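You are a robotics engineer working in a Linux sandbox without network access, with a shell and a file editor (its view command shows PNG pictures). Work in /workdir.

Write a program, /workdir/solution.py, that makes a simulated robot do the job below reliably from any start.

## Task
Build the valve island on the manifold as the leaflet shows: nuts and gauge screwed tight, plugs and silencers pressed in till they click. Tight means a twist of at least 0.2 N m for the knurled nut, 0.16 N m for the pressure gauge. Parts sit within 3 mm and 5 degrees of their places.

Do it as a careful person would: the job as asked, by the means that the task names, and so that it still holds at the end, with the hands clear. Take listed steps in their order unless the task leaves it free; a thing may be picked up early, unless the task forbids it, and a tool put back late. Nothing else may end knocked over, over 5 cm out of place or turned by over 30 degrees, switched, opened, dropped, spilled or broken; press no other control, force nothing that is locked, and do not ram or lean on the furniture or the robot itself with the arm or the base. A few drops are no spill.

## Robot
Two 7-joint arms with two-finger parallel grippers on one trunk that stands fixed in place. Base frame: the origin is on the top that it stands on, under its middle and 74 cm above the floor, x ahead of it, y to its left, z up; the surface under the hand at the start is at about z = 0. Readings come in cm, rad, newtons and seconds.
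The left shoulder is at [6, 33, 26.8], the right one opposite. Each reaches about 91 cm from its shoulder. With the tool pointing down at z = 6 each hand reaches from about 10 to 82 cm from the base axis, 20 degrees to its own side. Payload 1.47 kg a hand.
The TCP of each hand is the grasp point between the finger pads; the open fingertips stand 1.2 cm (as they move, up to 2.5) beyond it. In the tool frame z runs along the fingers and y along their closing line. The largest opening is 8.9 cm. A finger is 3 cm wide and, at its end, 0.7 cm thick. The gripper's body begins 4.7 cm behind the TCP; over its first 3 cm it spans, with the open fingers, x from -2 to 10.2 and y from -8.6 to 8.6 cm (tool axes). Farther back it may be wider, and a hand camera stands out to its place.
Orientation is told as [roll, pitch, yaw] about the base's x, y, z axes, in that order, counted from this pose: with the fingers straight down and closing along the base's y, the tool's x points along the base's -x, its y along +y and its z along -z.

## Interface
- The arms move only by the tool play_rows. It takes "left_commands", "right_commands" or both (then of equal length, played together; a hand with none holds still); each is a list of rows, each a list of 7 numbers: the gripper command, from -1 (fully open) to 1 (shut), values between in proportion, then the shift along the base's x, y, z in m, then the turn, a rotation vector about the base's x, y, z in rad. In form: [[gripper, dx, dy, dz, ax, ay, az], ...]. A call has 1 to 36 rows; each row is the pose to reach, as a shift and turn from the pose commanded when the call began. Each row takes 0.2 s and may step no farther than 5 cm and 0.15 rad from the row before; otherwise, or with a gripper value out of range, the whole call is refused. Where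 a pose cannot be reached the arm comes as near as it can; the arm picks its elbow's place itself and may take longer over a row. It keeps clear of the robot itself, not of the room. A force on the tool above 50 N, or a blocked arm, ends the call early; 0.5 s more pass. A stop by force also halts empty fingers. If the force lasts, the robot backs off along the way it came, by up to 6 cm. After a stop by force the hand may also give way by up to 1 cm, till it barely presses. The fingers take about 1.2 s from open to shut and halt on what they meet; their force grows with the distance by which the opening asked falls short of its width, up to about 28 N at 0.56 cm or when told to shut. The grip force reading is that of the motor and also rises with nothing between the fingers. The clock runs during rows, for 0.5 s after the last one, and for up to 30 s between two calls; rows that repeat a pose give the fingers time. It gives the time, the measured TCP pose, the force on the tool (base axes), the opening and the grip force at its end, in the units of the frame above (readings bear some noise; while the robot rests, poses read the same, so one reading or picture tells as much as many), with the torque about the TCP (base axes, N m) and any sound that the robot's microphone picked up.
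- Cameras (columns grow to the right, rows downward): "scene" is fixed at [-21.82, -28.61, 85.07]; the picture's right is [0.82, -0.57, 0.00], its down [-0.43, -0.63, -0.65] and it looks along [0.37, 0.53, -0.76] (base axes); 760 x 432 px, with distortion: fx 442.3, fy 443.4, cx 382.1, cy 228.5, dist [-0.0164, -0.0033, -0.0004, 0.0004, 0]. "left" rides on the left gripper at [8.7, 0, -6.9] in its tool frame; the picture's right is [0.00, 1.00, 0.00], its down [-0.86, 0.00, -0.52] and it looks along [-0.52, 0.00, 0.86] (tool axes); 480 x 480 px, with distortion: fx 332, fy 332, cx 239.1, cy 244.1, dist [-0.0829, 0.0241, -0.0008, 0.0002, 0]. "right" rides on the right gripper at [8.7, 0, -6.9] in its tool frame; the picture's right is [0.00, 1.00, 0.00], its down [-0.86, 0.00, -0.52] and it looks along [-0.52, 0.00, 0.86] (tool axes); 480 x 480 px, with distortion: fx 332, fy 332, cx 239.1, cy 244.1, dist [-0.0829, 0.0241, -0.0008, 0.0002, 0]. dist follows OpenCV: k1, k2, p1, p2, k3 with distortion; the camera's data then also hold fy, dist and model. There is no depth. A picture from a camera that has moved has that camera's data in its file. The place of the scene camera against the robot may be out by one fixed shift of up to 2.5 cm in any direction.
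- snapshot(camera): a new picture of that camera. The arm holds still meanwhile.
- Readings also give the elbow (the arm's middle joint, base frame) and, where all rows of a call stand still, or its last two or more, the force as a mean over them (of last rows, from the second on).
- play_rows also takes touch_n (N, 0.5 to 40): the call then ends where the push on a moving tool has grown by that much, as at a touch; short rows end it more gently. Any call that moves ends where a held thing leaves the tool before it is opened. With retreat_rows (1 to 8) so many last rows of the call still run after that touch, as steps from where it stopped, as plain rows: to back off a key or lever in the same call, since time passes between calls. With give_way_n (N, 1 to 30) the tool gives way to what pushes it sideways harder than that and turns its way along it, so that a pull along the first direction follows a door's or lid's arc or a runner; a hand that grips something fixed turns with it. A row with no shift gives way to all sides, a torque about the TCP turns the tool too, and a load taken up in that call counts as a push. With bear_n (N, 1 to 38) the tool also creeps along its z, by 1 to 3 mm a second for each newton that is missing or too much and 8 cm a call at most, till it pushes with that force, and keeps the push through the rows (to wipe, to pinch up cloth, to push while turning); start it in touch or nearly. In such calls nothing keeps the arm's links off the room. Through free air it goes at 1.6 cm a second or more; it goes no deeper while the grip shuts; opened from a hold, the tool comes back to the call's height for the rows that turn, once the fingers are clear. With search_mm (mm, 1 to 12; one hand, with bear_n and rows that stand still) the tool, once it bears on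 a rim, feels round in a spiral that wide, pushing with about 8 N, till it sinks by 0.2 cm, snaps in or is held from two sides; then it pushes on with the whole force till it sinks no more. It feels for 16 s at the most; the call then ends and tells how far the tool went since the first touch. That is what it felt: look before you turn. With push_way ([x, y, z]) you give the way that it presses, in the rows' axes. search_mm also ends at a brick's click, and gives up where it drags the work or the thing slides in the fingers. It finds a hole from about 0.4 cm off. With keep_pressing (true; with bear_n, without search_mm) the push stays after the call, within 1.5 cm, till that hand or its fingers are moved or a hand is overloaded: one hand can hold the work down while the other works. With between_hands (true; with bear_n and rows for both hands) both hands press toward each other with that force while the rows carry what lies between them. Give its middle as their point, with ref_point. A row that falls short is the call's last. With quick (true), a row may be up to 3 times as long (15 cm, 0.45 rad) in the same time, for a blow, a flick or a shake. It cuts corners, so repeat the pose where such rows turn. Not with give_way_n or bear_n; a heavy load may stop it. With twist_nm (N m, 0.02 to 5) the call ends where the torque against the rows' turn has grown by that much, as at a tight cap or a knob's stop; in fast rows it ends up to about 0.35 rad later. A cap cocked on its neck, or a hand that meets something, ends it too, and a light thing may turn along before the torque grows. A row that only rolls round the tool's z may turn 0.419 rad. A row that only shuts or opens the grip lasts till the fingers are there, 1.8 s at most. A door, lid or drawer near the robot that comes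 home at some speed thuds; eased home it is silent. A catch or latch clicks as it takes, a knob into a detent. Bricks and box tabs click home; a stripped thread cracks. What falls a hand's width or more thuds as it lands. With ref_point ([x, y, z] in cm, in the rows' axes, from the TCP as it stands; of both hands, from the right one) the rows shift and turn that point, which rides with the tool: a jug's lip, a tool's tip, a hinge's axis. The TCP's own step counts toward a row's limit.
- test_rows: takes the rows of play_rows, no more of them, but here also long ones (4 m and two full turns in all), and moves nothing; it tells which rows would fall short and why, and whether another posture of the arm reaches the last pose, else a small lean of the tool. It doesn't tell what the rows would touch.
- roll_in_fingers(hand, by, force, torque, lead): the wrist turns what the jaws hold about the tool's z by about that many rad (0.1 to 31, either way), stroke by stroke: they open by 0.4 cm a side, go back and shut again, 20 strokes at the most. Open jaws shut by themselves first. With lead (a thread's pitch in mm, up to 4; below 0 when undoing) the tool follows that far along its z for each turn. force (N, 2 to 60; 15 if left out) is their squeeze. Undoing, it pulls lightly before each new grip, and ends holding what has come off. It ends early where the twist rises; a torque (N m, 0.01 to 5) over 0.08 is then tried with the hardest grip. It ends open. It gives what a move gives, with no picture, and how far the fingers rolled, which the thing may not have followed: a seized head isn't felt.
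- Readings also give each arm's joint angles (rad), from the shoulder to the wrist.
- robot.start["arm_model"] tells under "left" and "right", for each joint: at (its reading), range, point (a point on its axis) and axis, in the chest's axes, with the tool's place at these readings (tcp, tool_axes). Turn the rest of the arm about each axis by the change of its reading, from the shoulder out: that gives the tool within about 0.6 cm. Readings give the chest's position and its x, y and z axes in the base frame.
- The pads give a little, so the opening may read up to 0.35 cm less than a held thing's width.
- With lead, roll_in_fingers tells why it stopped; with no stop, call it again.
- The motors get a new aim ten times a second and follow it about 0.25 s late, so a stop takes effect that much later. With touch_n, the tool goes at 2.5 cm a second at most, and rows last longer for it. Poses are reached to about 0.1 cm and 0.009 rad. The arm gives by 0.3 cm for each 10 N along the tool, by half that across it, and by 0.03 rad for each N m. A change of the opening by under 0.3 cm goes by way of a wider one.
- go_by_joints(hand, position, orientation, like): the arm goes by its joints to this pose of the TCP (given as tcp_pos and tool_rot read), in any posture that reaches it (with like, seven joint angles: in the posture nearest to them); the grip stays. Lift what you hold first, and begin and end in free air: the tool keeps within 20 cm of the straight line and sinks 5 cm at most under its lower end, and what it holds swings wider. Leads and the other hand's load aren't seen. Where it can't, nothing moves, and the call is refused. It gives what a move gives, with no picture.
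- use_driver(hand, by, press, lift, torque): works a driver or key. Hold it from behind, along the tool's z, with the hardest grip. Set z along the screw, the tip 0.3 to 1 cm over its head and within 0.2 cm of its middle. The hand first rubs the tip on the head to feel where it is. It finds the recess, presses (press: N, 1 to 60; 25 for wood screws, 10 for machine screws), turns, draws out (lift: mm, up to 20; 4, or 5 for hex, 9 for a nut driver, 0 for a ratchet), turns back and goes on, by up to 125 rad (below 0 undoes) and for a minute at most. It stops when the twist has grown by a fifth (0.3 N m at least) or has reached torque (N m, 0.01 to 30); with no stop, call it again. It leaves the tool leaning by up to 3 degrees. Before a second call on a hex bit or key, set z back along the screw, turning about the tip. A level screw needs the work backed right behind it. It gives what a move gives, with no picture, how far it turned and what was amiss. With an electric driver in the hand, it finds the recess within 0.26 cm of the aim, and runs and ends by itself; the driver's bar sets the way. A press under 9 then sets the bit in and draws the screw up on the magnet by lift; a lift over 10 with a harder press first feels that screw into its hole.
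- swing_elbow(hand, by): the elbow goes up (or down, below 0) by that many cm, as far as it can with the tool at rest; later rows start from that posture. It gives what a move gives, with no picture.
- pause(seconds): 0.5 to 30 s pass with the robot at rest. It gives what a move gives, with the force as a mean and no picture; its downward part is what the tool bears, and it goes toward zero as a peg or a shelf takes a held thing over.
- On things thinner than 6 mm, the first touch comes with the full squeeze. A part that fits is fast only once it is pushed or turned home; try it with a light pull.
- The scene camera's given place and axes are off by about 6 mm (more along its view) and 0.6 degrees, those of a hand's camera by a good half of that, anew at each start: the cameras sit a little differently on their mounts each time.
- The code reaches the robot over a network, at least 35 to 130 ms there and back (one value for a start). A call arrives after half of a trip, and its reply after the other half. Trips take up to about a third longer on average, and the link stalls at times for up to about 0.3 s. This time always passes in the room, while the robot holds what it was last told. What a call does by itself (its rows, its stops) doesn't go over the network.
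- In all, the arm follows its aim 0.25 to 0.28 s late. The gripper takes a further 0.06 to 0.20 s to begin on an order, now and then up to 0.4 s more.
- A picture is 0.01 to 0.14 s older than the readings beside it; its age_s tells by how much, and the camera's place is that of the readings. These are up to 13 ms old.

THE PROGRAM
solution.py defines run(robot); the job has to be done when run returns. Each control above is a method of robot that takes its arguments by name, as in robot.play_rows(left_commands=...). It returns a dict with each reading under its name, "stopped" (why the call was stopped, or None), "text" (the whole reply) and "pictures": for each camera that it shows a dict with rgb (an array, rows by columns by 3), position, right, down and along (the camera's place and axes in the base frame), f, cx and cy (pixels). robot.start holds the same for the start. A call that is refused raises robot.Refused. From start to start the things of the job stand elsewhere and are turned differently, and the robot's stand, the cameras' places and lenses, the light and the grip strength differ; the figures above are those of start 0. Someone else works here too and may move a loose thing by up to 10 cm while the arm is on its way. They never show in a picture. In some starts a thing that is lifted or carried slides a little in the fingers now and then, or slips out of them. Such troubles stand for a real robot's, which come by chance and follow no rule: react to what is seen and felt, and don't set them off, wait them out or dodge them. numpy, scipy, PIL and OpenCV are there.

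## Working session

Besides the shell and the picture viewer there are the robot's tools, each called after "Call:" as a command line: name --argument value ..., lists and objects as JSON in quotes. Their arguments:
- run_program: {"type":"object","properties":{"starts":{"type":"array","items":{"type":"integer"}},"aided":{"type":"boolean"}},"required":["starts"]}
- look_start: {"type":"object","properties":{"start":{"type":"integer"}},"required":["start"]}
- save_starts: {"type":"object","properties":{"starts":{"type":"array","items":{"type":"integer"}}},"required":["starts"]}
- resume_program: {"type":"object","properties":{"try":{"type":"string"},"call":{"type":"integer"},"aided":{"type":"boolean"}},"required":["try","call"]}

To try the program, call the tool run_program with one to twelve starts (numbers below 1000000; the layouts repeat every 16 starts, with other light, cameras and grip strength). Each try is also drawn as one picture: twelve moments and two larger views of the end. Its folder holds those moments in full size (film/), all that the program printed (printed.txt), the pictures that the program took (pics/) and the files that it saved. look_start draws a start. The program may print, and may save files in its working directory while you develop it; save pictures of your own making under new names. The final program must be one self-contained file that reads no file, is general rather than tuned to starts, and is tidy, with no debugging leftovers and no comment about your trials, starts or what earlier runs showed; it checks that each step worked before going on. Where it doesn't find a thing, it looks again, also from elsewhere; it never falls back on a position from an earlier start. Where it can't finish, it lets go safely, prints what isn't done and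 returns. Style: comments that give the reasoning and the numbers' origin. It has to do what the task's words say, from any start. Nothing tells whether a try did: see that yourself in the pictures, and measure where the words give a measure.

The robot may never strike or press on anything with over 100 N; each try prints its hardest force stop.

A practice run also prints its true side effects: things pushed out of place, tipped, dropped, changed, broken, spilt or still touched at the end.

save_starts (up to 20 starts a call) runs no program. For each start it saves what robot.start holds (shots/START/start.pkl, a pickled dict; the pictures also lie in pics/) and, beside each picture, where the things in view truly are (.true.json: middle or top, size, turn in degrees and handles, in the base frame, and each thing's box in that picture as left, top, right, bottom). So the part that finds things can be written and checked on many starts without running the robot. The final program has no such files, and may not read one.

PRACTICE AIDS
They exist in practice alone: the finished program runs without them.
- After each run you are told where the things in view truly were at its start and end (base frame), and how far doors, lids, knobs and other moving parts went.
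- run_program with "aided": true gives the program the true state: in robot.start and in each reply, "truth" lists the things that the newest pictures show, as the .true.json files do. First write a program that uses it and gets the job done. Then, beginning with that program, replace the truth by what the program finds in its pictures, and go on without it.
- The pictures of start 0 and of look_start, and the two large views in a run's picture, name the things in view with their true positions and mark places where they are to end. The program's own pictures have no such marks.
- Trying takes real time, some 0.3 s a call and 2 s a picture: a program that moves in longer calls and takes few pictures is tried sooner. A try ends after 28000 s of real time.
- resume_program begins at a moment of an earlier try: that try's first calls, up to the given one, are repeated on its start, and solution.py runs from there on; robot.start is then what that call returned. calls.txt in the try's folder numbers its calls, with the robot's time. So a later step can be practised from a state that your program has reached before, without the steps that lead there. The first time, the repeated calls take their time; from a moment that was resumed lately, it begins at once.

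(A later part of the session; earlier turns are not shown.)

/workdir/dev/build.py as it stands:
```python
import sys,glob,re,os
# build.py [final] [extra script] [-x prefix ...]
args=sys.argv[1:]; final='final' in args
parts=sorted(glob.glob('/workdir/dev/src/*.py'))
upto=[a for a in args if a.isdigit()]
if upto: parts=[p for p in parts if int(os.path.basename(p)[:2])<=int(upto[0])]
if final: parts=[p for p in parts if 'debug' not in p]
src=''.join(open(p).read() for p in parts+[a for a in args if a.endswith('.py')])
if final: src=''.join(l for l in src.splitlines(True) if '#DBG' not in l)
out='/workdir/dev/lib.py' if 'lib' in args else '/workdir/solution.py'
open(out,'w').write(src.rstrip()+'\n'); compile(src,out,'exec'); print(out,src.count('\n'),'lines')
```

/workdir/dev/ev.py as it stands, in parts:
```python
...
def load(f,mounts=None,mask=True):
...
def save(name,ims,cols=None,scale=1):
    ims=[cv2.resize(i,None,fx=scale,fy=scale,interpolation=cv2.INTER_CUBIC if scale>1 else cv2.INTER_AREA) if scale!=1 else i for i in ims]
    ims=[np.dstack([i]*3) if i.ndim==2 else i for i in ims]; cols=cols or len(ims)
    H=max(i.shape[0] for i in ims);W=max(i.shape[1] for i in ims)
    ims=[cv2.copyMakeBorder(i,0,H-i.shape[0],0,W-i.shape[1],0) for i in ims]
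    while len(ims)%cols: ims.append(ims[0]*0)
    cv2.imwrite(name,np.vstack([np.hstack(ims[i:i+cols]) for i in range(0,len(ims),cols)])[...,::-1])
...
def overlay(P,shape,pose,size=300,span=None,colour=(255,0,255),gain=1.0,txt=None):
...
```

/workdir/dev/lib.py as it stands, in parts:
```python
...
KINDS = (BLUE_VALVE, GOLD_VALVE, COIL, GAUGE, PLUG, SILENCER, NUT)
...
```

```bash
cd /workdir; awk '$1>=90 && $1<=260' runs/018_start3/log.txt | grep -v "  new " | sed -e 's/stopped in row \([0-9]*\) (.* hand): the force on the tool changed.*/TOUCH \1/' | cut -c1-240
```

```text
  90.0      r go dq 0.14 [49.4, -33.03, 42.2] err [-0.03 -0.04 -0.01] F [-0.5, 0.3, -0.3] Tz 0.01 op 8.91 0.00 q3,7 -0.13 0.01  
  92.1      r go dq 0.00 [33.9, -32.97, 40.8] err [-0.02  0.02 -0.02] F [0.2, 0.3, -0.1] Tz -0.04 op 8.91 0.10 q3,7 -0.00 0.00  
  93.9      l rows2  [18.68, 57.84, 40.81] err [ 0.02 -0.04 -0.01] F [-0.7, -1.0, -0.2] Tz -0.02 op 3.72 0.00 q3,7 0.00 -0.01  
  96.5      l go dq 0.12 [49.13, 42.32, 11.37] err [-0.09  0.09  0.02] F [0.8, 0.0, 0.2] Tz -0.01 op 3.72 0.00 q3,7 0.11 0.03  
  96.5    picture 12 left hover
  96.5    seen True sharp 17 TRUTH off [-0.06  0.01 -0.1 ] dyaw 0.5 tilt 0.0/0
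  96.5    plan blue valve [48.94 42.21  1.7 ] tilt 0 sharp 17 direct left cost 2.0 w2.6 0.0 at [49.16 42.26  3.15] lean 0 open 3.8 q [-0.21  0.07  0.    2.31  0.    0.76  0.02] | 0.7 at [31.   32.39  5.95] lean 0 open 3.4 q [ 0.02 -0.76  0.
  99.0      l rows1  [49.14, 42.31, 11.37] err [-0.02  0.05  0.02] F [-0.4, -0.7, 0.4] Tz 0.00 op 3.72 0.00 q3,7 0.11 0.03  
 102.3      l rows14 {'touch_n': 6} [49.22, 42.17, 4.38] err [ 0.06 -0.09  0.03] F [-0.2, 0.0, 0.6] Tz -0.02 op 3.72 0.00 q3,7 -0.01 0.02  
 103.9      l rows5 {'touch_n': 6} [49.19, 42.29, 3.13] err [ 0.03  0.03 -0.02] F [0.5, 0.5, -0.1] Tz 0.01 op 3.72 0.00 q3,7 -0.01 0.01  
 105.4      l rows2  [49.2, 42.26, 3.14] err [ 0.04 -0.   -0.01] F [-0.5, -0.2, -0.4] Tz 0.01 op 0.02 22.50 q3,7 -0.01 0.02  
 107.0      l rows2  [49.2, 42.26, 3.14] err [ 0.04 -0.   -0.01] F [-0.4, 0.3, -0.2] Tz -0.02 op 3.83 0.20 q3,7 -0.01 0.02  
 108.0      l rows2  [49.16, 42.27, 4.38] err [-0.    0.01  0.03] F [0.1, 0.3, 0.2] Tz 0.00 op 3.83 0.10 q3,7 -0.01 0.02  
 109.1      l rows3  [49.01, 42.31, 11.4] err [-0.15  0.05  0.05] F [-0.8, -0.3, 0.4] Tz 0.03 op 3.83 0.10 q3,7 -0.02 0.02  
 109.1 TROUBLE the fingers shut to 0.0 cm on the blue valve
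 109.1    plan blue valve [38.35 54.14  1.7 ] tilt 0 sharp 14 direct left cost 2.1 w2.6 0.2 at [38.26 54.35  3.15] lean 0 open 3.8 q [-0.58 -0.09  0.    2.51  0.    0.73  1.39] | 0.7 at [31.   32.39  5.95] lean 0 open 3.4 q [ 0.02 -0.76  0.
 111.6      l go dq 0.02 [38.2, 54.36, 11.36] err [-0.06  0.01  0.01] F [-0.6, 0.0, -0.2] Tz -0.02 op 3.83 0.00 q3,7 -0.02 1.39  
 111.6    picture 13 left hover
 111.6    seen True sharp 17 TRUTH off [ 0.06  0.02 -0.1 ] dyaw 0.0 tilt 0.0/0
 111.6    plan blue valve [38.46 54.12  1.7 ] tilt 0 sharp 17 direct left cost 2.0 w2.6 0.0 at [38.37 54.33  3.15] lean 0 open 3.8 q [-0.58 -0.09  0.    2.5   0.    0.73  1.39] | 0.8 at [31.   32.39  5.95] lean 0 open 3.4 q [ 0.02 -0.76  0.
 113.2      l rows1  [38.39, 54.29, 11.37] err [ 0.02 -0.04  0.02] F [-1.2, -0.2, 0.0] Tz -0.03 op 3.83 0.00 q3,7 -0.02 1.39  
 116.6      l rows14 {'touch_n': 6} [38.43, 54.26, 4.33] err [ 0.06 -0.07 -0.02] F [0.6, -0.1, 1.1] Tz 0.01 op 3.83 0.10 q3,7 -0.02 1.39  
 118.3      l rows5 {'touch_n': 6} [38.34, 54.24, 3.11] err [-0.03 -0.09 -0.04] F [0.8, -0.7, -0.7] Tz -0.01 op 3.83 0.20 q3,7 -0.02 1.39  
 119.2      l rows2  [38.41, 54.34, 3.14] err [ 0.02 -0.06 -0.03] F [0.0, 0.2, 1.0] Tz 0.01 op 3.83 0.00 q3,7 -0.02 1.38  
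 120.8      l rows2  [38.42, 54.35, 3.16] err [ 0.03 -0.05 -0.01] F [-0.4, 0.2, 0.2] Tz -0.02 op 2.61 28.30 q3,7 -0.02 1.38  
 121.8      l rows2  [38.36, 54.38, 4.28] err [-0.03 -0.02 -0.07] F [-0.1, 0.7, -1.6] Tz -0.01 op 2.61 27.80 q3,7 -0.02 1.38  
 122.9      l rows3  [38.36, 54.25, 11.31] err [-0.01 -0.08 -0.04] F [-0.3, 0.2, -1.2] Tz -0.01 op 2.61 27.90 q3,7 -0.03 1.39  
 122.9    plan blue valve [38.46 54.12  1.7 ] tilt 0 sharp 17 direct left cost 0.7 w2.6 0.7 at [30.99 32.39  5.96] lean 0 open 3.4 q [ 0.02 -0.76  0.    2.82  0.    1.08  0.03]
 125.3      l go dq 0.02 [30.95, 32.36, 17.53] err [-0.05 -0.03 -0.03] F [1.0, -0.5, -1.6] Tz 0.01 op 2.61 27.90 q3,7 -0.01 0.03  
 125.3    picture 14 left hold
 125.3    hold blue valve support 0.77 change [-0.12  0.    0.24] [ 0.    0.02 -0.  ] TRUTH off [ 0.02 -0.04 -0.03] dyaw -0.2 tilt 0.1/0 TRUTH off [-0.12 -0.04 -0.27] dyaw -0.2 tilt 1.0/0
 125.3    plan blue valve [38.46 54.12  1.7 ] tilt 0 sharp 17 direct left cost 0.2 w2.6 0.2 at [31.17 32.39  6.19] lean 1 open 3.4 q [ 0.02 -0.73  0.    2.8   0.    1.09  0.03]
 125.3    picture 15 left hold
 125.3    hold blue valve support 0.75 change [ 0.01 -0.    0.13] [ 0.    0.03 -0.  ] TRUTH off [-0.22 -0.04 -0.27] dyaw -0.2 tilt 1.0/0 TRUTH off [-0.26 -0.04 -0.41] dyaw -0.2 tilt 3.0/0
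 125.3    plan blue valve [38.46 54.12  1.7 ] tilt 0 sharp 17 direct left cost 0.0 w2.6 0.0 at [31.27 32.39  6.32] lean 3 open 3.4 q [ 0.02 -0.69  0.    2.76  0.    1.12  0.02]
 126.5      l go dq 0.02 [31.42, 32.41, 17.86] err [-0.06  0.02 -0.05] F [-0.5, 0.2, -1.6] Tz 0.01 op 2.61 28.30 q3,7 -0.01 0.04  
 126.5    picture 16 left hold
 126.5    hold blue valve support 0.73 change [0. 0. 0.] [ 0.  0. -0.] TRUTH off [-0.19  0.01 -0.46] dyaw 0.1 tilt 0.2/3 TRUTH off [-0.19  0.01 -0.46] dyaw 0.1 tilt 0.1/3
 129.0      l rows9 {'touch_n': 8} [31.24, 32.39, 13.66] err [-0.03 -0.   -0.01] F [0.1, 0.1, -1.5] Tz -0.01 op 2.61 27.90 q3,7 -0.01 0.04  
 131.2      l rows11 {'touch_n': 4} [31.24, 32.39, 13.05] err [-0.03 -0.    0.  ] F [-1.6, -0.3, 0.5] Tz 0.00 op 2.61 27.80 q3,7 -0.01 0.04 TOUCH 8
 131.2       height 6.73 
 132.3      l rows12 {'touch_n': 14} [31.2, 32.39, 13.01] err [-0.07 -0.    0.  ] F [-1.4, 0.5, -0.5] Tz 0.02 op 2.61 28.00 q3,7 -0.01 0.04 TOUCH 3
 132.3       height 6.69 
 133.0      l rows1  [31.22, 32.39, 13.08] err [0.02 0.   0.07] F [0.3, 0.9, -1.7] Tz -0.02 op 2.61 28.30 q3,7 -0.01 0.04  
 134.1      l rows12 {'touch_n': 14} [31.23, 32.38, 13.01] err [ 0.03 -0.01  0.  ] F [0.3, 0.1, -1.4] Tz 0.00 op 2.61 28.50 q3,7 -0.01 0.04 TOUCH 3
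 134.1       height 6.69 
 134.9      l rows1  [31.24, 32.38, 13.05] err [0.01 0.   0.04] F [-1.1, -0.7, -2.6] Tz -0.01 op 2.61 28.00 q3,7 -0.01 0.04  
 135.9      l rows12 {'touch_n': 14} [31.25, 32.38, 13.01] err [0.02 0.   0.  ] F [-1.3, 0.8, 0.3] Tz -0.03 op 2.61 28.20 q3,7 -0.01 0.04 TOUCH 3
 135.9       height 6.69 
 136.7      l rows1  [31.25, 32.38, 13.01] err [0. 0. 0.] F [-0.6, 0.4, 0.1] Tz 0.00 op 2.61 28.50 q3,7 -0.01 0.04  
 137.8      l rows12 {'touch_n': 14} [31.24, 32.35, 12.96] err [-0.01 -0.03  0.  ] F [-1.5, -0.9, -0.3] Tz -0.02 op 2.61 27.40 q3,7 -0.01 0.04 TOUCH 3
 137.8       height 6.64 
 138.6      l rows1  [31.24, 32.35, 12.96] err [0. 0. 0.] F [-1.8, 1.1, -0.2] Tz 0.01 op 2.61 27.60 q3,7 -0.01 0.04  
 140.0      l rows36 {'touch_n': 10} [31.21, 32.35, 12.93] err [-0.03  0.    0.  ] F [-1.2, -0.4, 0.3] Tz 0.06 op 2.61 27.20 q3,7 -0.01 0.04 TOUCH 5
 140.0       height 6.61 
 140.8      l rows1  [31.21, 32.35, 12.93] err [0. 0. 0.] F [-1.8, -0.6, -0.6] Tz -0.07 op 2.61 27.40 q3,7 -0.01 0.04  
 142.2      l rows36 {'touch_n': 10} [31.19, 32.33, 12.85] err [-0.02 -0.02  0.  ] F [-0.2, 0.1, -2.1] Tz 0.01 op 2.61 27.90 q3,7 -0.01 0.04 TOUCH 4
 142.2       height 6.53 
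 143.0      l rows1  [31.19, 32.33, 12.88] err [0.   0.   0.03] F [-0.5, -0.8, -1.0] Tz 0.00 op 2.61 28.00 q3,7 -0.01 0.04  
 143.9      l rows2  [31.21, 32.29, 13.09] err [0.02 0.02 0.04] F [0.3, -0.4, -3.2] Tz 0.03 op 2.61 27.70 q3,7 -0.01 0.05  
 145.4      l rows36 {'touch_n': 10} [31.18, 32.35, 12.85] err [-0.01  0.08  0.  ] F [-0.3, -1.0, -1.7] Tz 0.02 op 2.61 27.70 q3,7 -0.01 0.05 TOUCH 4
 145.4       height 6.53 
 146.1      l rows1  [31.18, 32.35, 12.92] err [0.   0.   0.07] F [0.4, 0.1, -0.9] Tz 0.02 op 2.61 28.00 q3,7 -0.01 0.05  
 147.1      l rows2  [31.23, 32.55, 13.2] err [0.05 0.09 0.15] F [0.5, 0.4, -1.6] Tz 0.03 op 2.61 28.20 q3,7 -0.03 0.00  
 153.9      l rows36 {'touch_n': 10} [31.08, 32.49, 8.93] err [-0.1   0.03  0.  ] F [-4.0, -0.9, -0.5] Tz -0.04 op 2.61 27.80 q3,7 -0.03 -0.00 TOUCH 31
 153.9       height 2.61 
 154.6      l rows1  [31.09, 32.47, 8.93] err [ 0.01 -0.02  0.  ] F [-3.6, -1.9, -1.2] Tz -0.07 op 2.61 28.00 q3,7 -0.02 0.01  
 155.6      l rows2  [31.09, 32.3, 8.98] err [ 0.01 -0.02 -0.15] F [-3.3, 0.5, -3.4] Tz 0.01 op 2.61 28.00 q3,7 -0.01 0.08  
 160.3      l rows22 {'touch_n': 10} [31.09, 32.31, 6.62] err [ 0.01 -0.01  0.  ] F [-0.7, 0.1, -0.3] Tz -0.19 op 2.61 27.80 q3,7 -0.01 0.07 TOUCH 21
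 160.3       height 0.30 
 161.1      l rows1  [31.09, 32.31, 6.63] err [0.   0.   0.01] F [0.8, -0.3, -3.1] Tz -0.16 op 2.61 28.00 q3,7 -0.01 0.07  
 162.1      l rows2  [31.06, 32.52, 6.86] err [-0.03 -0.02  0.04] F [1.8, 0.6, -2.2] Tz -0.02 op 2.61 28.10 q3,7 -0.03 -0.01  
 163.7      l rows7 {'touch_n': 10} [31.07, 32.49, 6.6] err [-0.02 -0.05  0.  ] F [0.4, -0.3, 0.0] Tz 0.18 op 2.61 27.60 q3,7 -0.03 -0.01 TOUCH 6
 163.7       height 0.28 
 164.5      l rows1  [31.07, 32.49, 6.6] err [0. 0. 0.] F [0.6, 0.0, -0.6] Tz 0.17 op 2.61 27.80 q3,7 -0.03 -0.01  
 166.1      l rows5  [31.02, 32.42, 13.92] err [-0.05 -0.07  0.  ] F [-0.5, 0.1, -2.3] Tz -0.02 op 2.61 27.40 q3,7 -0.02 -0.02  
 167.0      l rows2  [31.39, 32.37, 17.8] err [-0.09 -0.02 -0.11] F [0.5, 0.4, -1.8] Tz 0.01 op 2.61 28.70 q3,7 -0.01 0.02  
 167.0 TROUBLE the blue valve of station 1 sticks 0.3 cm above its place
 167.0    plan blue valve [38.46 54.12  1.7 ] tilt 0 sharp 17 direct left cost 0.0 w2.6 0.0 at [31.27 32.39  6.32] lean 3 open 3.4 q [ 0.02 -0.69  0.    2.76  0.    1.12  0.02]
 167.0    picture 17 left hold
 167.0    hold blue valve support 0.71 change [-0.05 -0.   -0.03] [-0. -0. -0.] TRUTH off [-0.21 -0.03 -0.52] dyaw -0.2 tilt 0.2/1 TRUTH off [-0.27 -0.03 -0.49] dyaw -0.2 tilt 0.2/1
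 169.6      l rows9 {'touch_n': 8} [31.27, 32.41, 13.59] err [-0.    0.02 -0.08] F [-0.6, 0.1, -1.1] Tz 0.01 op 2.61 28.50 q3,7 -0.02 0.02  
 170.5      l rows2  [31.26, 32.41, 13.54] err [-0.02  0.03 -0.19] F [-0.5, 0.0, -1.4] Tz -0.01 op 2.61 28.30 q3,7 -0.01 0.03  
 172.8      l rows10 {'touch_n': 4} [31.28, 32.35, 13.01] err [ 0.   -0.03  0.  ] F [-0.1, -0.1, 0.0] Tz 0.02 op 2.61 28.20 q3,7 -0.01 0.04 TOUCH 8
 172.8       height 6.69 
 173.8      l rows12 {'touch_n': 14} [31.24, 32.35, 12.97] err [-0.04 -0.03  0.  ] F [-1.4, -0.5, -0.5] Tz 0.00 op 2.61 27.70 q3,7 -0.01 0.04 TOUCH 2
 173.8       height 6.65 
 174.6      l rows1  [31.18, 32.35, 13.0] err [-0.06  0.    0.03] F [0.1, 0.0, -1.5] Tz 0.01 op 2.61 28.10 q3,7 -0.01 0.04  
 175.7      l rows12 {'touch_n': 14} [31.23, 32.37, 12.95] err [-0.01  0.02  0.  ] F [-0.4, -0.3, -0.1] Tz -0.01 op 2.61 27.80 q3,7 -0.01 0.04 TOUCH 3
 175.7       height 6.63 
 176.4      l rows1  [31.25, 32.35, 12.98] err [ 0.02 -0.02  0.03] F [-0.1, 0.5, -2.0] Tz -0.05 op 2.61 28.00 q3,7 -0.01 0.04  
 177.5      l rows12 {'touch_n': 14} [31.23, 32.35, 12.96] err [ 0.   -0.02  0.  ] F [-1.9, -0.6, 0.6] Tz 0.01 op 2.61 27.80 q3,7 -0.01 0.04 TOUCH 2
 177.5       height 6.64 
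 178.2      l rows1  [31.23, 32.35, 12.96] err [0. 0. 0.] F [-1.5, 0.6, -0.2] Tz 0.05 op 2.61 27.10 q3,7 -0.01 0.04  
 179.3      l rows12 {'touch_n': 14} [31.22, 32.35, 12.92] err [-0.01  0.    0.  ] F [-1.4, 1.1, -0.1] Tz 0.02 op 2.61 28.20 q3,7 -0.01 0.04 TOUCH 3
 179.3       height 6.60 
 180.1      l rows1  [31.28, 32.25, 12.96] err [ 0.06 -0.1   0.04] F [-1.4, 0.6, -1.0] Tz 0.01 op 2.61 28.00 q3,7 -0.00 0.04  
 181.3      l rows36 {'touch_n': 10} [31.26, 32.28, 12.92] err [ 0.04 -0.07  0.  ] F [-0.8, 0.6, -0.4] Tz 0.03 op 2.61 27.70 q3,7 -0.00 0.04 TOUCH 3
 181.3       height 6.60 
 182.1      l rows1  [31.29, 32.21, 12.99] err [ 0.03 -0.07  0.07] F [-0.7, 1.2, -1.2] Tz 0.04 op 2.61 28.00 q3,7 -0.00 0.04  
 183.5      l rows36 {'touch_n': 10} [31.22, 32.3, 12.92] err [-0.04  0.02  0.  ] F [-1.6, 0.8, 0.7] Tz -0.04 op 2.61 27.70 q3,7 -0.00 0.04 TOUCH 4
 183.5       height 6.60 
 184.3      l rows1  [31.25, 32.31, 12.98] err [0.03 0.01 0.06] F [-0.5, -0.4, -1.3] Tz 0.00 op 2.61 27.40 q3,7 -0.00 0.04  
 185.2      l rows2  [31.25, 32.22, 13.16] err [ 0.03 -0.03  0.04] F [0.6, -0.4, -0.9] Tz -0.05 op 2.61 28.00 q3,7 0.00 0.06  
 186.9      l rows36 {'touch_n': 10} [31.15, 32.27, 12.8] err [-0.07  0.02  0.  ] F [-0.7, 0.3, -1.2] Tz -0.02 op 2.61 28.00 q3,7 0.00 0.06 TOUCH 6
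 186.9       height 6.48 
 187.7      l rows1  [31.18, 32.27, 12.87] err [0.03 0.   0.07] F [-0.3, 0.4, -1.6] Tz 0.00 op 2.61 27.20 q3,7 0.00 0.06  
 188.7      l rows2  [31.12, 32.34, 13.1] err [-0.03 -0.04  0.1 ] F [-0.1, -0.9, -2.6] Tz -0.01 op 2.61 28.00 q3,7 -0.01 0.02  
 196.4      l rows36 {'touch_n': 10} [31.09, 32.39, 7.75] err [-0.06  0.01  0.1 ] F [-1.5, 4.5, -1.0] Tz 0.10 op 2.61 28.10 q3,7 -0.01 0.02  
 199.0      l rows13 {'touch_n': 10} [31.1, 32.39, 6.48] err [-0.05  0.01  0.  ] F [-1.0, -0.3, 0.0] Tz 0.05 op 2.61 27.60 q3,7 -0.01 0.02 TOUCH 10
 199.0       height 0.16 
 199.8      l rows1  [31.1, 32.39, 6.48] err [0. 0. 0.] F [0.1, 0.6, -0.5] Tz 0.02 op 2.61 27.30 q3,7 -0.01 0.02  
 200.7      l rows2  [31.1, 32.24, 6.67] err [-0.01  0.02 -0.01] F [-0.1, 3.4, -2.3] Tz 0.04 op 2.61 28.00 q3,7 0.01 0.09  
 202.0      l rows6 {'touch_n': 10} [31.1, 32.25, 6.67] err [-0.01  0.03  0.  ] F [0.1, -0.3, 0.7] Tz -0.01 op 2.61 27.80 q3,7 0.00 0.08 TOUCH 4
 202.0       height 0.35 
 202.8      l rows1  [31.1, 32.25, 6.67] err [0. 0. 0.] F [0.5, 0.8, 0.8] Tz 0.03 op 2.61 27.60 q3,7 0.00 0.08  
 203.7      l rows2  [31.11, 32.47, 6.86] err [ 0.01 -0.01 -0.01] F [1.1, 0.1, -1.9] Tz -0.01 op 2.61 27.80 q3,7 -0.02 -0.00  
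 205.4      l rows7 {'touch_n': 10} [31.1, 32.45, 6.56] err [ 0.   -0.03  0.  ] F [-0.4, 0.7, 0.5] Tz 0.10 op 2.61 28.40 q3,7 -0.02 -0.00 TOUCH 6
 205.4       height 0.24 
 206.2      l rows1  [31.1, 32.47, 6.6] err [0.   0.02 0.04] F [1.1, -0.7, 0.9] Tz 0.06 op 2.61 27.60 q3,7 -0.02 -0.01  
 207.8      l rows5  [30.94, 32.39, 13.9] err [-0.16 -0.06 -0.02] F [-0.2, -1.1, -1.3] Tz -0.02 op 2.61 27.80 q3,7 -0.01 -0.01  
 208.7      l rows2  [31.52, 32.5, 17.93] err [0.04 0.11 0.02] F [0.5, -0.5, -1.7] Tz 0.00 op 2.61 27.60 q3,7 -0.01 0.02  
 208.7 TROUBLE the blue valve of station 1 sticks 0.3 cm above its place
 208.7    plan blue valve [38.46 54.12  1.7 ] tilt 0 sharp 17 direct left cost 0.0 w2.6 0.0 at [31.27 32.39  6.32] lean 3 open 3.4 q [ 0.02 -0.69  0.    2.76  0.    1.12  0.02]
 208.7    picture 18 left hold
 208.7    hold blue valve support 0.74 change [-0.05  0.   -0.1 ] [0.   0.01 0.  ] TRUTH off [-0.2   0.   -0.49] dyaw -0.1 tilt 0.2/1 TRUTH off [-0.25  0.   -0.39] dyaw -0.1 tilt 0.2/1
 211.3      l rows9 {'touch_n': 8} [31.3, 32.41, 13.71] err [0.03 0.02 0.04] F [1.6, -0.1, -1.4] Tz -0.01 op 2.61 27.90 q3,7 -0.01 0.02  
 212.2      l rows2  [31.27, 32.41, 13.6] err [ 0.01  0.03 -0.04] F [-0.5, -0.4, -1.2] Tz 0.01 op 2.61 28.00 q3,7 -0.00 0.04  
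 213.2      l rows2  [31.26, 32.4, 13.71] err [0.   0.03 0.02] F [0.6, 0.0, -2.0] Tz -0.03 op 2.61 28.00 q3,7 -0.01 0.02  
 215.5      l rows11 {'touch_n': 4} [31.24, 32.39, 12.92] err [-0.02  0.02  0.  ] F [-0.5, -0.5, 0.6] Tz 0.00 op 2.61 27.90 q3,7 -0.01 0.02 TOUCH 9
 215.5       height 6.60 
 216.7      l rows12 {'touch_n': 14} [31.22, 32.39, 12.89] err [-0.04  0.02  0.  ] F [-0.8, -0.3, 0.1] Tz 0.01 op 2.61 27.70 q3,7 -0.01 0.02 TOUCH 3
 216.7       height 6.57 
 217.4      l rows1  [31.22, 32.39, 12.89] err [0. 0. 0.] F [-0.7, 0.2, 0.1] Tz -0.04 op 2.61 27.40 q3,7 -0.01 0.02  
 218.5      l rows12 {'touch_n': 14} [31.2, 32.38, 12.88] err [-0.02 -0.01  0.  ] F [-1.5, 1.2, 0.0] Tz 0.04 op 2.61 28.10 q3,7 -0.01 0.02 TOUCH 2
 218.5       height 6.56 
 219.2      l rows1  [31.21, 32.36, 12.93] err [ 0.01 -0.02  0.05] F [-0.2, -0.2, -1.3] Tz 0.01 op 2.61 27.90 q3,7 -0.01 0.02  
 220.3      l rows12 {'touch_n': 14} [31.2, 32.37, 12.87] err [ 0.   -0.01  0.  ] F [-1.7, -0.1, 0.2] Tz 0.02 op 2.61 28.10 q3,7 -0.01 0.02 TOUCH 3
 220.3       height 6.55 
 221.1      l rows1  [31.19, 32.39, 12.92] err [-0.01  0.02  0.05] F [0.4, 1.1, -0.7] Tz 0.02 op 2.61 28.00 q3,7 -0.01 0.02  
 224.0      l rows12 {'touch_n': 14} [31.12, 32.41, 7.19] err [-0.08  0.04  0.02] F [-2.6, 2.7, -0.4] Tz 0.05 op 2.61 28.00 q3,7 -0.01 0.03  
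 224.0       height 0.87 
 226.7      l rows10 {'touch_n': 10} [31.13, 32.38, 5.94] err [-0.07  0.01  0.  ] F [-1.6, 0.9, -0.1] Tz 0.05 op 2.61 29.10 q3,7 -0.01 0.02 TOUCH 10
 226.7       height -0.38 
 227.8      l rows2  [31.27, 32.34, 5.93] err [ 0.07 -0.03 -0.01] F [-0.2, 0.5, 0.1] Tz -0.03 op 3.35 0.10 q3,7 -0.01 0.02  
 229.6      l rows6  [31.23, 32.38, 13.92] err [0.03 0.01 0.  ] F [0.9, -0.1, 0.8] Tz 0.02 op 3.35 0.00 q3,7 -0.01 0.02  
 230.6      l rows2  [31.48, 32.36, 18.01] err [-0.   -0.03  0.1 ] F [-0.8, -0.9, 0.1] Tz -0.02 op 3.35 0.00 q3,7 -0.01 0.02  
 230.6    upright left cost 0.91 span 0 [ 0.03 -0.82  0.    2.91 -0.    1.05  0.03]
 232.3      l rows2  [31.53, 32.39, 17.98] err [ 0.05 -0.    0.07] F [0.2, 0.8, 0.0] Tz -0.03 op 0.03 22.90 q3,7 -0.01 0.02  
 233.3      l go dq 0.00 [29.28, 32.41, 15.71] err [-0.02  0.02 -0.03] F [-1.4, -0.1, 0.1] Tz -0.01 op 0.03 22.70 q3,7 -0.00 0.03  
 236.2      l rows12 {'touch_n': 6} [29.23, 32.43, 9.89] err [-0.07  0.04 -0.05] F [-0.4, 0.8, 0.4] Tz -0.01 op 0.03 22.10 q3,7 -0.01 0.03  
 237.2      l rows2  [29.38, 32.36, 9.91] err [ 0.04 -0.   -0.06] F [-0.2, -0.3, 0.5] Tz 0.00 op 0.03 22.70 q3,7 -0.00 0.03  
 238.2      l rows2  [29.34, 32.45, 9.98] err [ 0.06  0.07 -0.02] F [0.7, 0.2, -0.1] Tz -0.02 op 0.03 22.60 q3,7 -0.00 0.03  
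 239.1      l rows2  [29.25, 32.4, 9.99] err [0.   0.06 0.02] F [0.7, -0.2, -0.7] Tz 0.00 op 0.03 22.80 q3,7 -0.00 0.03  
 243.3      l rows19 {'touch_n': 20} [29.34, 32.35, 8.23] err [ 0.06 -0.02  0.  ] F [0.1, -0.7, 0.5] Tz 0.02 op 0.03 23.30 q3,7 -0.00 0.04 TOUCH 18
 243.3    pressed blue valve of station 1 -0.01
 244.4      l rows3  [29.32, 32.27, 11.72] err [ 0.04 -0.1  -0.02] F [-0.3, -0.1, 0.4] Tz 0.00 op 0.03 23.20 q3,7 0.00 0.03  
 245.4      l rows2  [29.3, 32.42, 15.63] err [ 0.    0.03 -0.11] F [-0.5, -0.9, 0.5] Tz -0.03 op 0.03 22.30 q3,7 -0.00 0.03  
 245.4    picture 19 left seated
 245.4    SEATED blue valve of station 1 support 0.90 [ 0.   -0.01 -0.  ] [ 0.   -0.02 -0.  ] TRUTH off [-0.03 -0.01 -0.1 ] dyaw 0.1 tilt 0.0/0
 245.4 SEAT gold valve of station 2
 245.4    plan gold valve [39.49 37.48  1.7 ] tilt 0 sharp 12 direct left cost 3.0 w2.6 0.8 at [39.82 36.77  3.43] lean 0 open 3.8 q [-0.11 -0.26  0.    2.66  0.    0.74  1.9 ] | 0.6 at [29.99 26.79  6.23] lean 0 open 3.4 q [ 0.25 -0.78  0.
 248.7      l go dq 0.02 [39.83, 36.78, 11.61] err [ 0.01  0.01 -0.02] F [-0.4, 0.3, -0.3] Tz -0.01 op 0.03 23.00 q3,7 0.02 1.89  
 250.5      l rows2  [39.84, 36.78, 11.62] err [ 0.02  0.01 -0.01] F [0.2, 0.6, -0.6] Tz -0.01 op 3.78 0.10 q3,7 0.01 1.89  
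 250.5    picture 20 left hover
 250.5    gone blue valve [48.94 42.21  1.7 ] -3.13 1.00 None
 250.5    seen True sharp 17 TRUTH off [ 0.07  0.03 -0.1 ] dyaw 0.5 tilt 0.0/0
 250.5    plan gold valve [39.57 37.53  1.7 ] tilt 0 sharp 17 direct left cost 2.9 w2.6 0.5 at [39.91 36.82  3.43] lean 0 open 3.8 q [-0.11 -0.25  0.    2.66  0.    0.74  1.9 ] | 0.8 at [29.99 26.79  6.23] lean 0 open 3.4 q [ 0.25 -0.78  0.
 252.8      l rows1  [39.92, 36.84, 11.61] err [ 0.01  0.02 -0.02] F [0.8, -0.3, 0.0] Tz -0.03 op 3.78 0.10 q3,7 0.01 1.89  
 256.1      l rows14 {'touch_n': 6} [39.9, 36.8, 4.61] err [-0.01 -0.02 -0.02] F [0.2, 0.4, 0.0] Tz -0.02 op 3.78 0.00 q3,7 0.02 1.90  
 257.7      l rows5 {'touch_n': 6} [39.94, 36.83, 3.44] err [0.03 0.01 0.01] F [0.9, -1.0, -0.5] Tz -0.04 op 3.78 0.00 q3,7 0.02 1.90  
 259.3      l rows2  [39.96, 36.83, 3.43] err [0.05 0.01 0.  ] F [-0.8, 1.1, 0.2] Tz 0.05 op 2.62 27.90 q3,7 0.02 1.90  
```

```bash
cd /workdir/dev; cat ev.py; cat l4.py | head -40; cat pm.py; cat fake.py
```

```text
# helpers for offline evaluation
import sys,glob,pickle,time,os; sys.path.insert(0,'/workdir/dev')
from lib import *
import lib
lib._LOG[0]=open('/tmp/ev_log.txt','w')
class Stub: pass
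_cells={}
def cell_for(f):
    dd=os.path.dirname(f)
    if dd not in _cells:
        c=Stub(); c.robot=Stub(); c.robot.start=c.reply=pickle.load(open(dd+'/start.pkl','rb')); c.hands=[Hand(c,'left'),Hand(c,'right')]; _cells[dd]=c
    return _cells[dd]
def load(f,mounts=None,mask=True):
    d=pickle.load(open(f,'rb')); p=dict(d['pic']); p['rgb']=cv2.imdecode(p['rgb'],1); h=d['cam']
    if h=='scene': P=Picture(p,camera_pose(p),np.eye(4))
    else:
        tool=tool_pose(d[h+'_tcp_pos'],*d[h+'_tool_rot'])
        P=Picture(p,tool,inverse(tool)@d['pose'] if mounts is None else mounts[h])
        if mask:
            c=cell_for(f); c.reply=d

            c.hands[h=='right'].hide_robot(P)
    P.d=d; P.hand=h; P.truth=d['truth']; P.f=f; return P
def save(name,ims,cols=None,scale=1):
    ims=[cv2.resize(i,None,fx=scale,fy=scale,interpolation=cv2.INTER_CUBIC if scale>1 else cv2.INTER_AREA) if scale!=1 else i for i in ims]
    ims=[np.dstack([i]*3) if i.ndim==2 else i for i in ims]; cols=cols or len(ims)
    H=max(i.shape[0] for i in ims);W=max(i.shape[1] for i in ims)
    ims=[cv2.copyMakeBorder(i,0,H-i.shape[0],0,W-i.shape[1],0) for i in ims]
    while len(ims)%cols: ims.append(ims[0]*0)
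    cv2.imwrite(name,np.vstack([np.hstack(ims[i:i+cols]) for i in range(0,len(ims),cols)])[...,::-1])
def load_old(f):
    d=pickle.load(open(f,'rb')); h=d['cam']; tool=tool_pose(d[h+'_tcp_pos'],*d[h+'_tool_rot'])
    v=np.array({'left':[0.009,-0.054,-0.135,-0.003,0.005,-0.003],'right':[0.447,0.196,0.67,-0.005,-0.002,0.001]}[h])
    m=frame((0,1,0),unit((-.856,0,-.517)),unit((-.517,0,.856)),(8.65,0,-6.93))@shift(v[:3])@turn_by(v[3:])
    P=Picture(d['pictures'][h],tool,m); P.d=d; P.hand=h; P.truth=d.get('truth'); P.f=f; return P
def overlay(P,shape,pose,size=300,span=None,colour=(255,0,255),gain=1.0,txt=None):
    mid=apply(pose,shape.middle); c=P.project(mid); half=span or 1.1*shape.radius*P.focal[0]/np.linalg.norm(mid-P.eye); s=size/2/half
    M=np.array([[s,0,size/2-s*c[0]],[0,s,size/2-s*c[1]]]); im=cv2.warpAffine(P.rgb,M,(size,size),flags=cv2.INTER_CUBIC)
    if gain!=1: im=(255*(im/255.)**(1/gain)).astype(np.uint8)
    pts=shape.edges(pose,P)[0]
    if len(pts):
        for q in P.project(pts)@M[:,:2].T+M[:,2]: cv2.circle(im,tuple(np.round(q*8).astype(int)),5,colour,-1,cv2.LINE_AA,3)
    if txt: cv2.putText(im,txt,(2,12),0,0.42,(255,255,0),1)
    return im
def kind_of(t):
    for k in KINDS:
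        w=k.name.split()
        if all(x in t['name'] for x in w): return k
def compare(parts,truth):
    out=[]; used=set()
    for t in truth:
        k=kind_of(t)
        if k is None: continue
        near=sorted(parts,key=lambda p:np.linalg.norm(p.middle[:2]-t['centre'][:2]))[:1]
        if not near or np.linalg.norm(near[0].middle[:2]-t['centre'][:2])>2: out.append('MISS %s %s'%(k.name,t['centre'])); continue
        p=near[0]; used.add(id(p)); e=p.middle-t['centre']; dy=math.degrees(wrap(yaw_of(p.pose)-math.radians(t['yaw']+90)))
        bad=p.kind is not k or abs(math.degrees(tilt_of(p.pose))-t['tilt'])>10 or (not k.round and t['tilt']<2 and abs(dy)>10) or np.abs(e).max()>0.6
        if bad: out.append('BAD %s as %s e%s dyaw %.0f tilt %.0f/%d'%(k.name,p.kind.name,e,dy,math.degrees(tilt_of(p.pose)),t['tilt']))
    return out+['extra %s %s t%.0f'%(p.kind.name,p.middle,math.degrees(tilt_of(p.pose))) for p in parts if id(p) not in used]
def all_truth(Ps):
    out=[]
    for P in Ps:
        for t in P.truth:
            if not any(u['name']==t['name'] and np.linalg.norm(np.subtract(u['centre'],t['centre']))<0.5 for u in out): out.append(t)
    return out
DIRS=sorted(glob.glob('/workdir/runs/01[67]_start*'))
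def room_of(d):
    R=Room(-46.5); R.manifold,R.plate,R.leaflet,R.low,R.high,R.right_limit,mounts=pickle.load(open(d+'/room.pkl','rb'))
    if os.path.exists(d+'/fix.pkl'): R.plate,R.leaflet=pickle.load(open(d+'/fix.pkl','rb'))
    R.low=np.array([-8,R.manifold[1,3]-65]); R.high=R.manifold[:2,3]+(47.5,65); return R,mounts
def pics_of(d,pat='p*.pkl'):
    R,mounts=room_of(d); last={}; out=[]
    for f in sorted(glob.glob(d+'/p[0-9]*.pkl')):
        import fnmatch
        want=any(fnmatch.fnmatch(os.path.basename(f),p) for p in pat.split(','))
        if not want and (len(last)==2 or 'over' not in f): continue
        P=load(f,mounts); last[P.hand]=P.balance(R.expected(P),last.get(P.hand))
        if want: out.append(P)
    return R,out
def aim_of(P,d=18): return apply(P.pose,(0,0,d))
def true_pose(t):
    k=kind_of(t); T=flat(0,0,0,math.radians(t['yaw']+90)); m=apply(T,k.shape.middle); lvl=2.0 if t['centre'][2]-k.shape.middle[2]>1 else 0.0
    return k,shift((t['centre'][0]-m[0],t['centre'][1]-m[1],lvl))@T
from ev import *
from fake import Fake
def setup(d):
    st=pickle.load(open(d+'/start.pkl','rb')); F=Fake(lib,st); c=Cell(F); R,m=room_of(d); c.room=R
    for h in c.hands: h.mount=m[h.name]
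    for h in c.hands:
        q=h.parking_place(); F._set(h.name,q,h.arm.forward(q)[0]); c.reply=F.r; h.aim=h.pose; h.parked=True
    R.parts=[Part(KINDS[k],T,max(s,15)) for k,T,s in pickle.load(open(d+'/parts.pkl','rb'))]
    return c,R
if __name__=='__main__':
  for k in KINDS:
    t=time.time(); g=grasps_for(k); print(k.name,len(g.costs),'%.2f'%(time.time()-t),g.costs.min())
  SE=[(k,flat(0,y,2.8),7.0) for k,y in zip((BLUE_VALVE,GOLD_VALVE,GOLD_VALVE,BLUE_VALVE),STATIONS)]+[(COIL,flat(.2,y,5.8),4.0) for y in STATIONS]+[(NUT,flat(2.4,y,8.6),1.2) for y in STATIONS]+[(PLUG,flat(-2.2,y,7.82),.78) for y in STATIONS]+[(SILENCER,flat(x,y,1.42),1.38) for x,y in SILENCER_HOLES]+[(GAUGE,flat(0,-15,1.7),1.1)]
  for d in DIRS[int(sys.argv[1]):int(sys.argv[2])]:
    c,R=setup(d); out=[]; t0=time.time()
    for kind,T,depth in SE:
        T=R.manifold@T; best=(NO_PLAN,None); cand=[p for p in R.parts if p.kind is kind and not p.fitted]
        for p in cand:
            P=plan_grasp(c.hands,kind,grasps_for(kind),[Site(same_poses(kind,p.pose),1.2,7,(1.2,.6)),Site(same_poses(kind,T),depth+.6,4)],R.solids([p]))
            if P.cost<best[0].cost: best=(P,p)
            if P.cost<3.5: break
        P,p=best
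        if p is None:
            if cand: p=cand[0]; out.append('NONE %s %s t%.0f'%(kind.name,p.middle,math.degrees(tilt_of(p.pose))))
            else: p=Part(kind,T); R.parts.append(p)
        else:
            a,b=P.accesses
            if P.cost>5: out.append('%s %s t%.0f %s cost %.1f (%.1f %.1f) w%.1f leans %.0f %.0f q3 %.1f %.1f J6 %.1f %.1f J7 %.1f %.1f'%(kind.name,p.middle,math.degrees(tilt_of(p.pose)),P.hand.name[0],P.cost,a.cost,b.cost,P.faces.width,math.degrees(lean_of(a.way[0])),math.degrees(lean_of(b.way[0])),a.joints[2],b.joints[2],a.joints[5],b.joints[5],a.joints[6],b.joints[6]))
        p.pose=T; p.fitted=True
    print(d[-2:],R.manifold[:2,3],'%.0fs'%(time.time()-t0)); print('\n'.join('    '+o for o in out),flush=True)
import sys,cv2,numpy as np,pickle
# usage: pm.py out cols scale crop(x0,y0,x1,y1 or -) files...
out,cols,sc,crop=sys.argv[1],int(sys.argv[2]),float(sys.argv[3]),sys.argv[4]
ims=[]
for f in sys.argv[5:]:
    if f.endswith('.pkl'):
        d=pickle.load(open(f,'rb')); im=(cv2.imdecode(d['pic']['rgb'],1) if 'pic' in d else list(d['pictures'].values())[0]['rgb'])[...,::-1].copy()
    else: im=cv2.imread(f)
    if crop!='-':
        a,b,c,e=map(int,crop.split(',')); im=im[b:e,a:c]
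    im=cv2.resize(im,None,fx=sc,fy=sc,interpolation=cv2.INTER_CUBIC if sc>1 else cv2.INTER_AREA)
    cv2.putText(im,'/'.join(f.split('/')[-2:])[4:-4],(3,14),0,0.5,(0,255,255),1)
    ims.append(im)
H=max(i.shape[0] for i in ims);W=max(i.shape[1] for i in ims)
ims=[cv2.copyMakeBorder(i,0,H-i.shape[0],0,W-i.shape[1],0) for i in ims]
while len(ims)%cols: ims.append(ims[0]*0)
cv2.imwrite(out,np.vstack([np.hstack(ims[i:i+cols]) for i in range(0,len(ims),cols)]))
# a kinematic stand-in for the robot: no physics, blank pictures. For checking plans offline.
import pickle,numpy as np,copy
class Refused(Exception): pass
class Fake:
    Refused=Refused
    def __init__(s,lib,start):
        s.l=lib; s.start=start; s.r={k:v for k,v in start.items()}; s.K={n:lib.Kinematics(start,n) for n in('left','right')}; s.r['stopped']=None; s.r['text']=''
    def _set(s,h,q,T):
        s.r=dict(s.r); s.r[h+'_joint angles']=list(q); s.r[h+'_tcp_pos']=T[:3,3].copy(); s.r[h+'_tool_rot']=s.l.Rotation.from_matrix((T@s.l.FINGERS_DOWN)[:3,:3]).as_euler('xyz'); s.r['time']+=1
    def go_by_joints(s,hand,position,orientation,like):
        s._set(hand,np.array(like),s.l.tool_pose(position,*orientation)); return s.r
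    def play_rows(s,**k):
        for h in('left','right'):
            if h+'_commands' in k:
                row=np.array(k[h+'_commands'][-1]); T=s.l.moved(s.l.tool_pose(s.r[h+'_tcp_pos'],*s.r[h+'_tool_rot']),row[1:4]*100,row[4:])
                q,v=s.K[h].solve(T[None],seed=np.array(s.r[h+'_joint angles'])); s._set(h,q[0],T); s.r[h+'_opening']=(1-row[0])/2*8.9
        return s.r
    def snapshot(s,camera): return {'pictures':s.start['pictures']}
```

```bash
cd /workdir/dev; python build.py lib; cat > /tmp/h1.py <<'E'
import sys; sys.path.insert(0,'/workdir/dev')
from ev import *
ims=[]
for s,ns in ((13,(13,19,26,38,43,55,69,76)),(3,(14,)),(9,())):
    for f in sorted(glob.glob('/workdir/runs/018_start%d/p*_hold.pkl'%s)):
        n=int(os.path.basename(f)[1:4])
        if n not in ns: continue
        P=load(f,mask=True); k,hold=P.d['hold'][P.hand=='right']; k=KINDS[k]
        ims.append(overlay(P,k.shape,P.tool@hold,400,txt='%d/%d'%(s,n),gain=1.3))
save('/tmp/a.png',ims,3)
E
rm -f /tmp/a.png; python /tmp/h1.py
```

```text
/workdir/dev/lib.py 2401 lines
```

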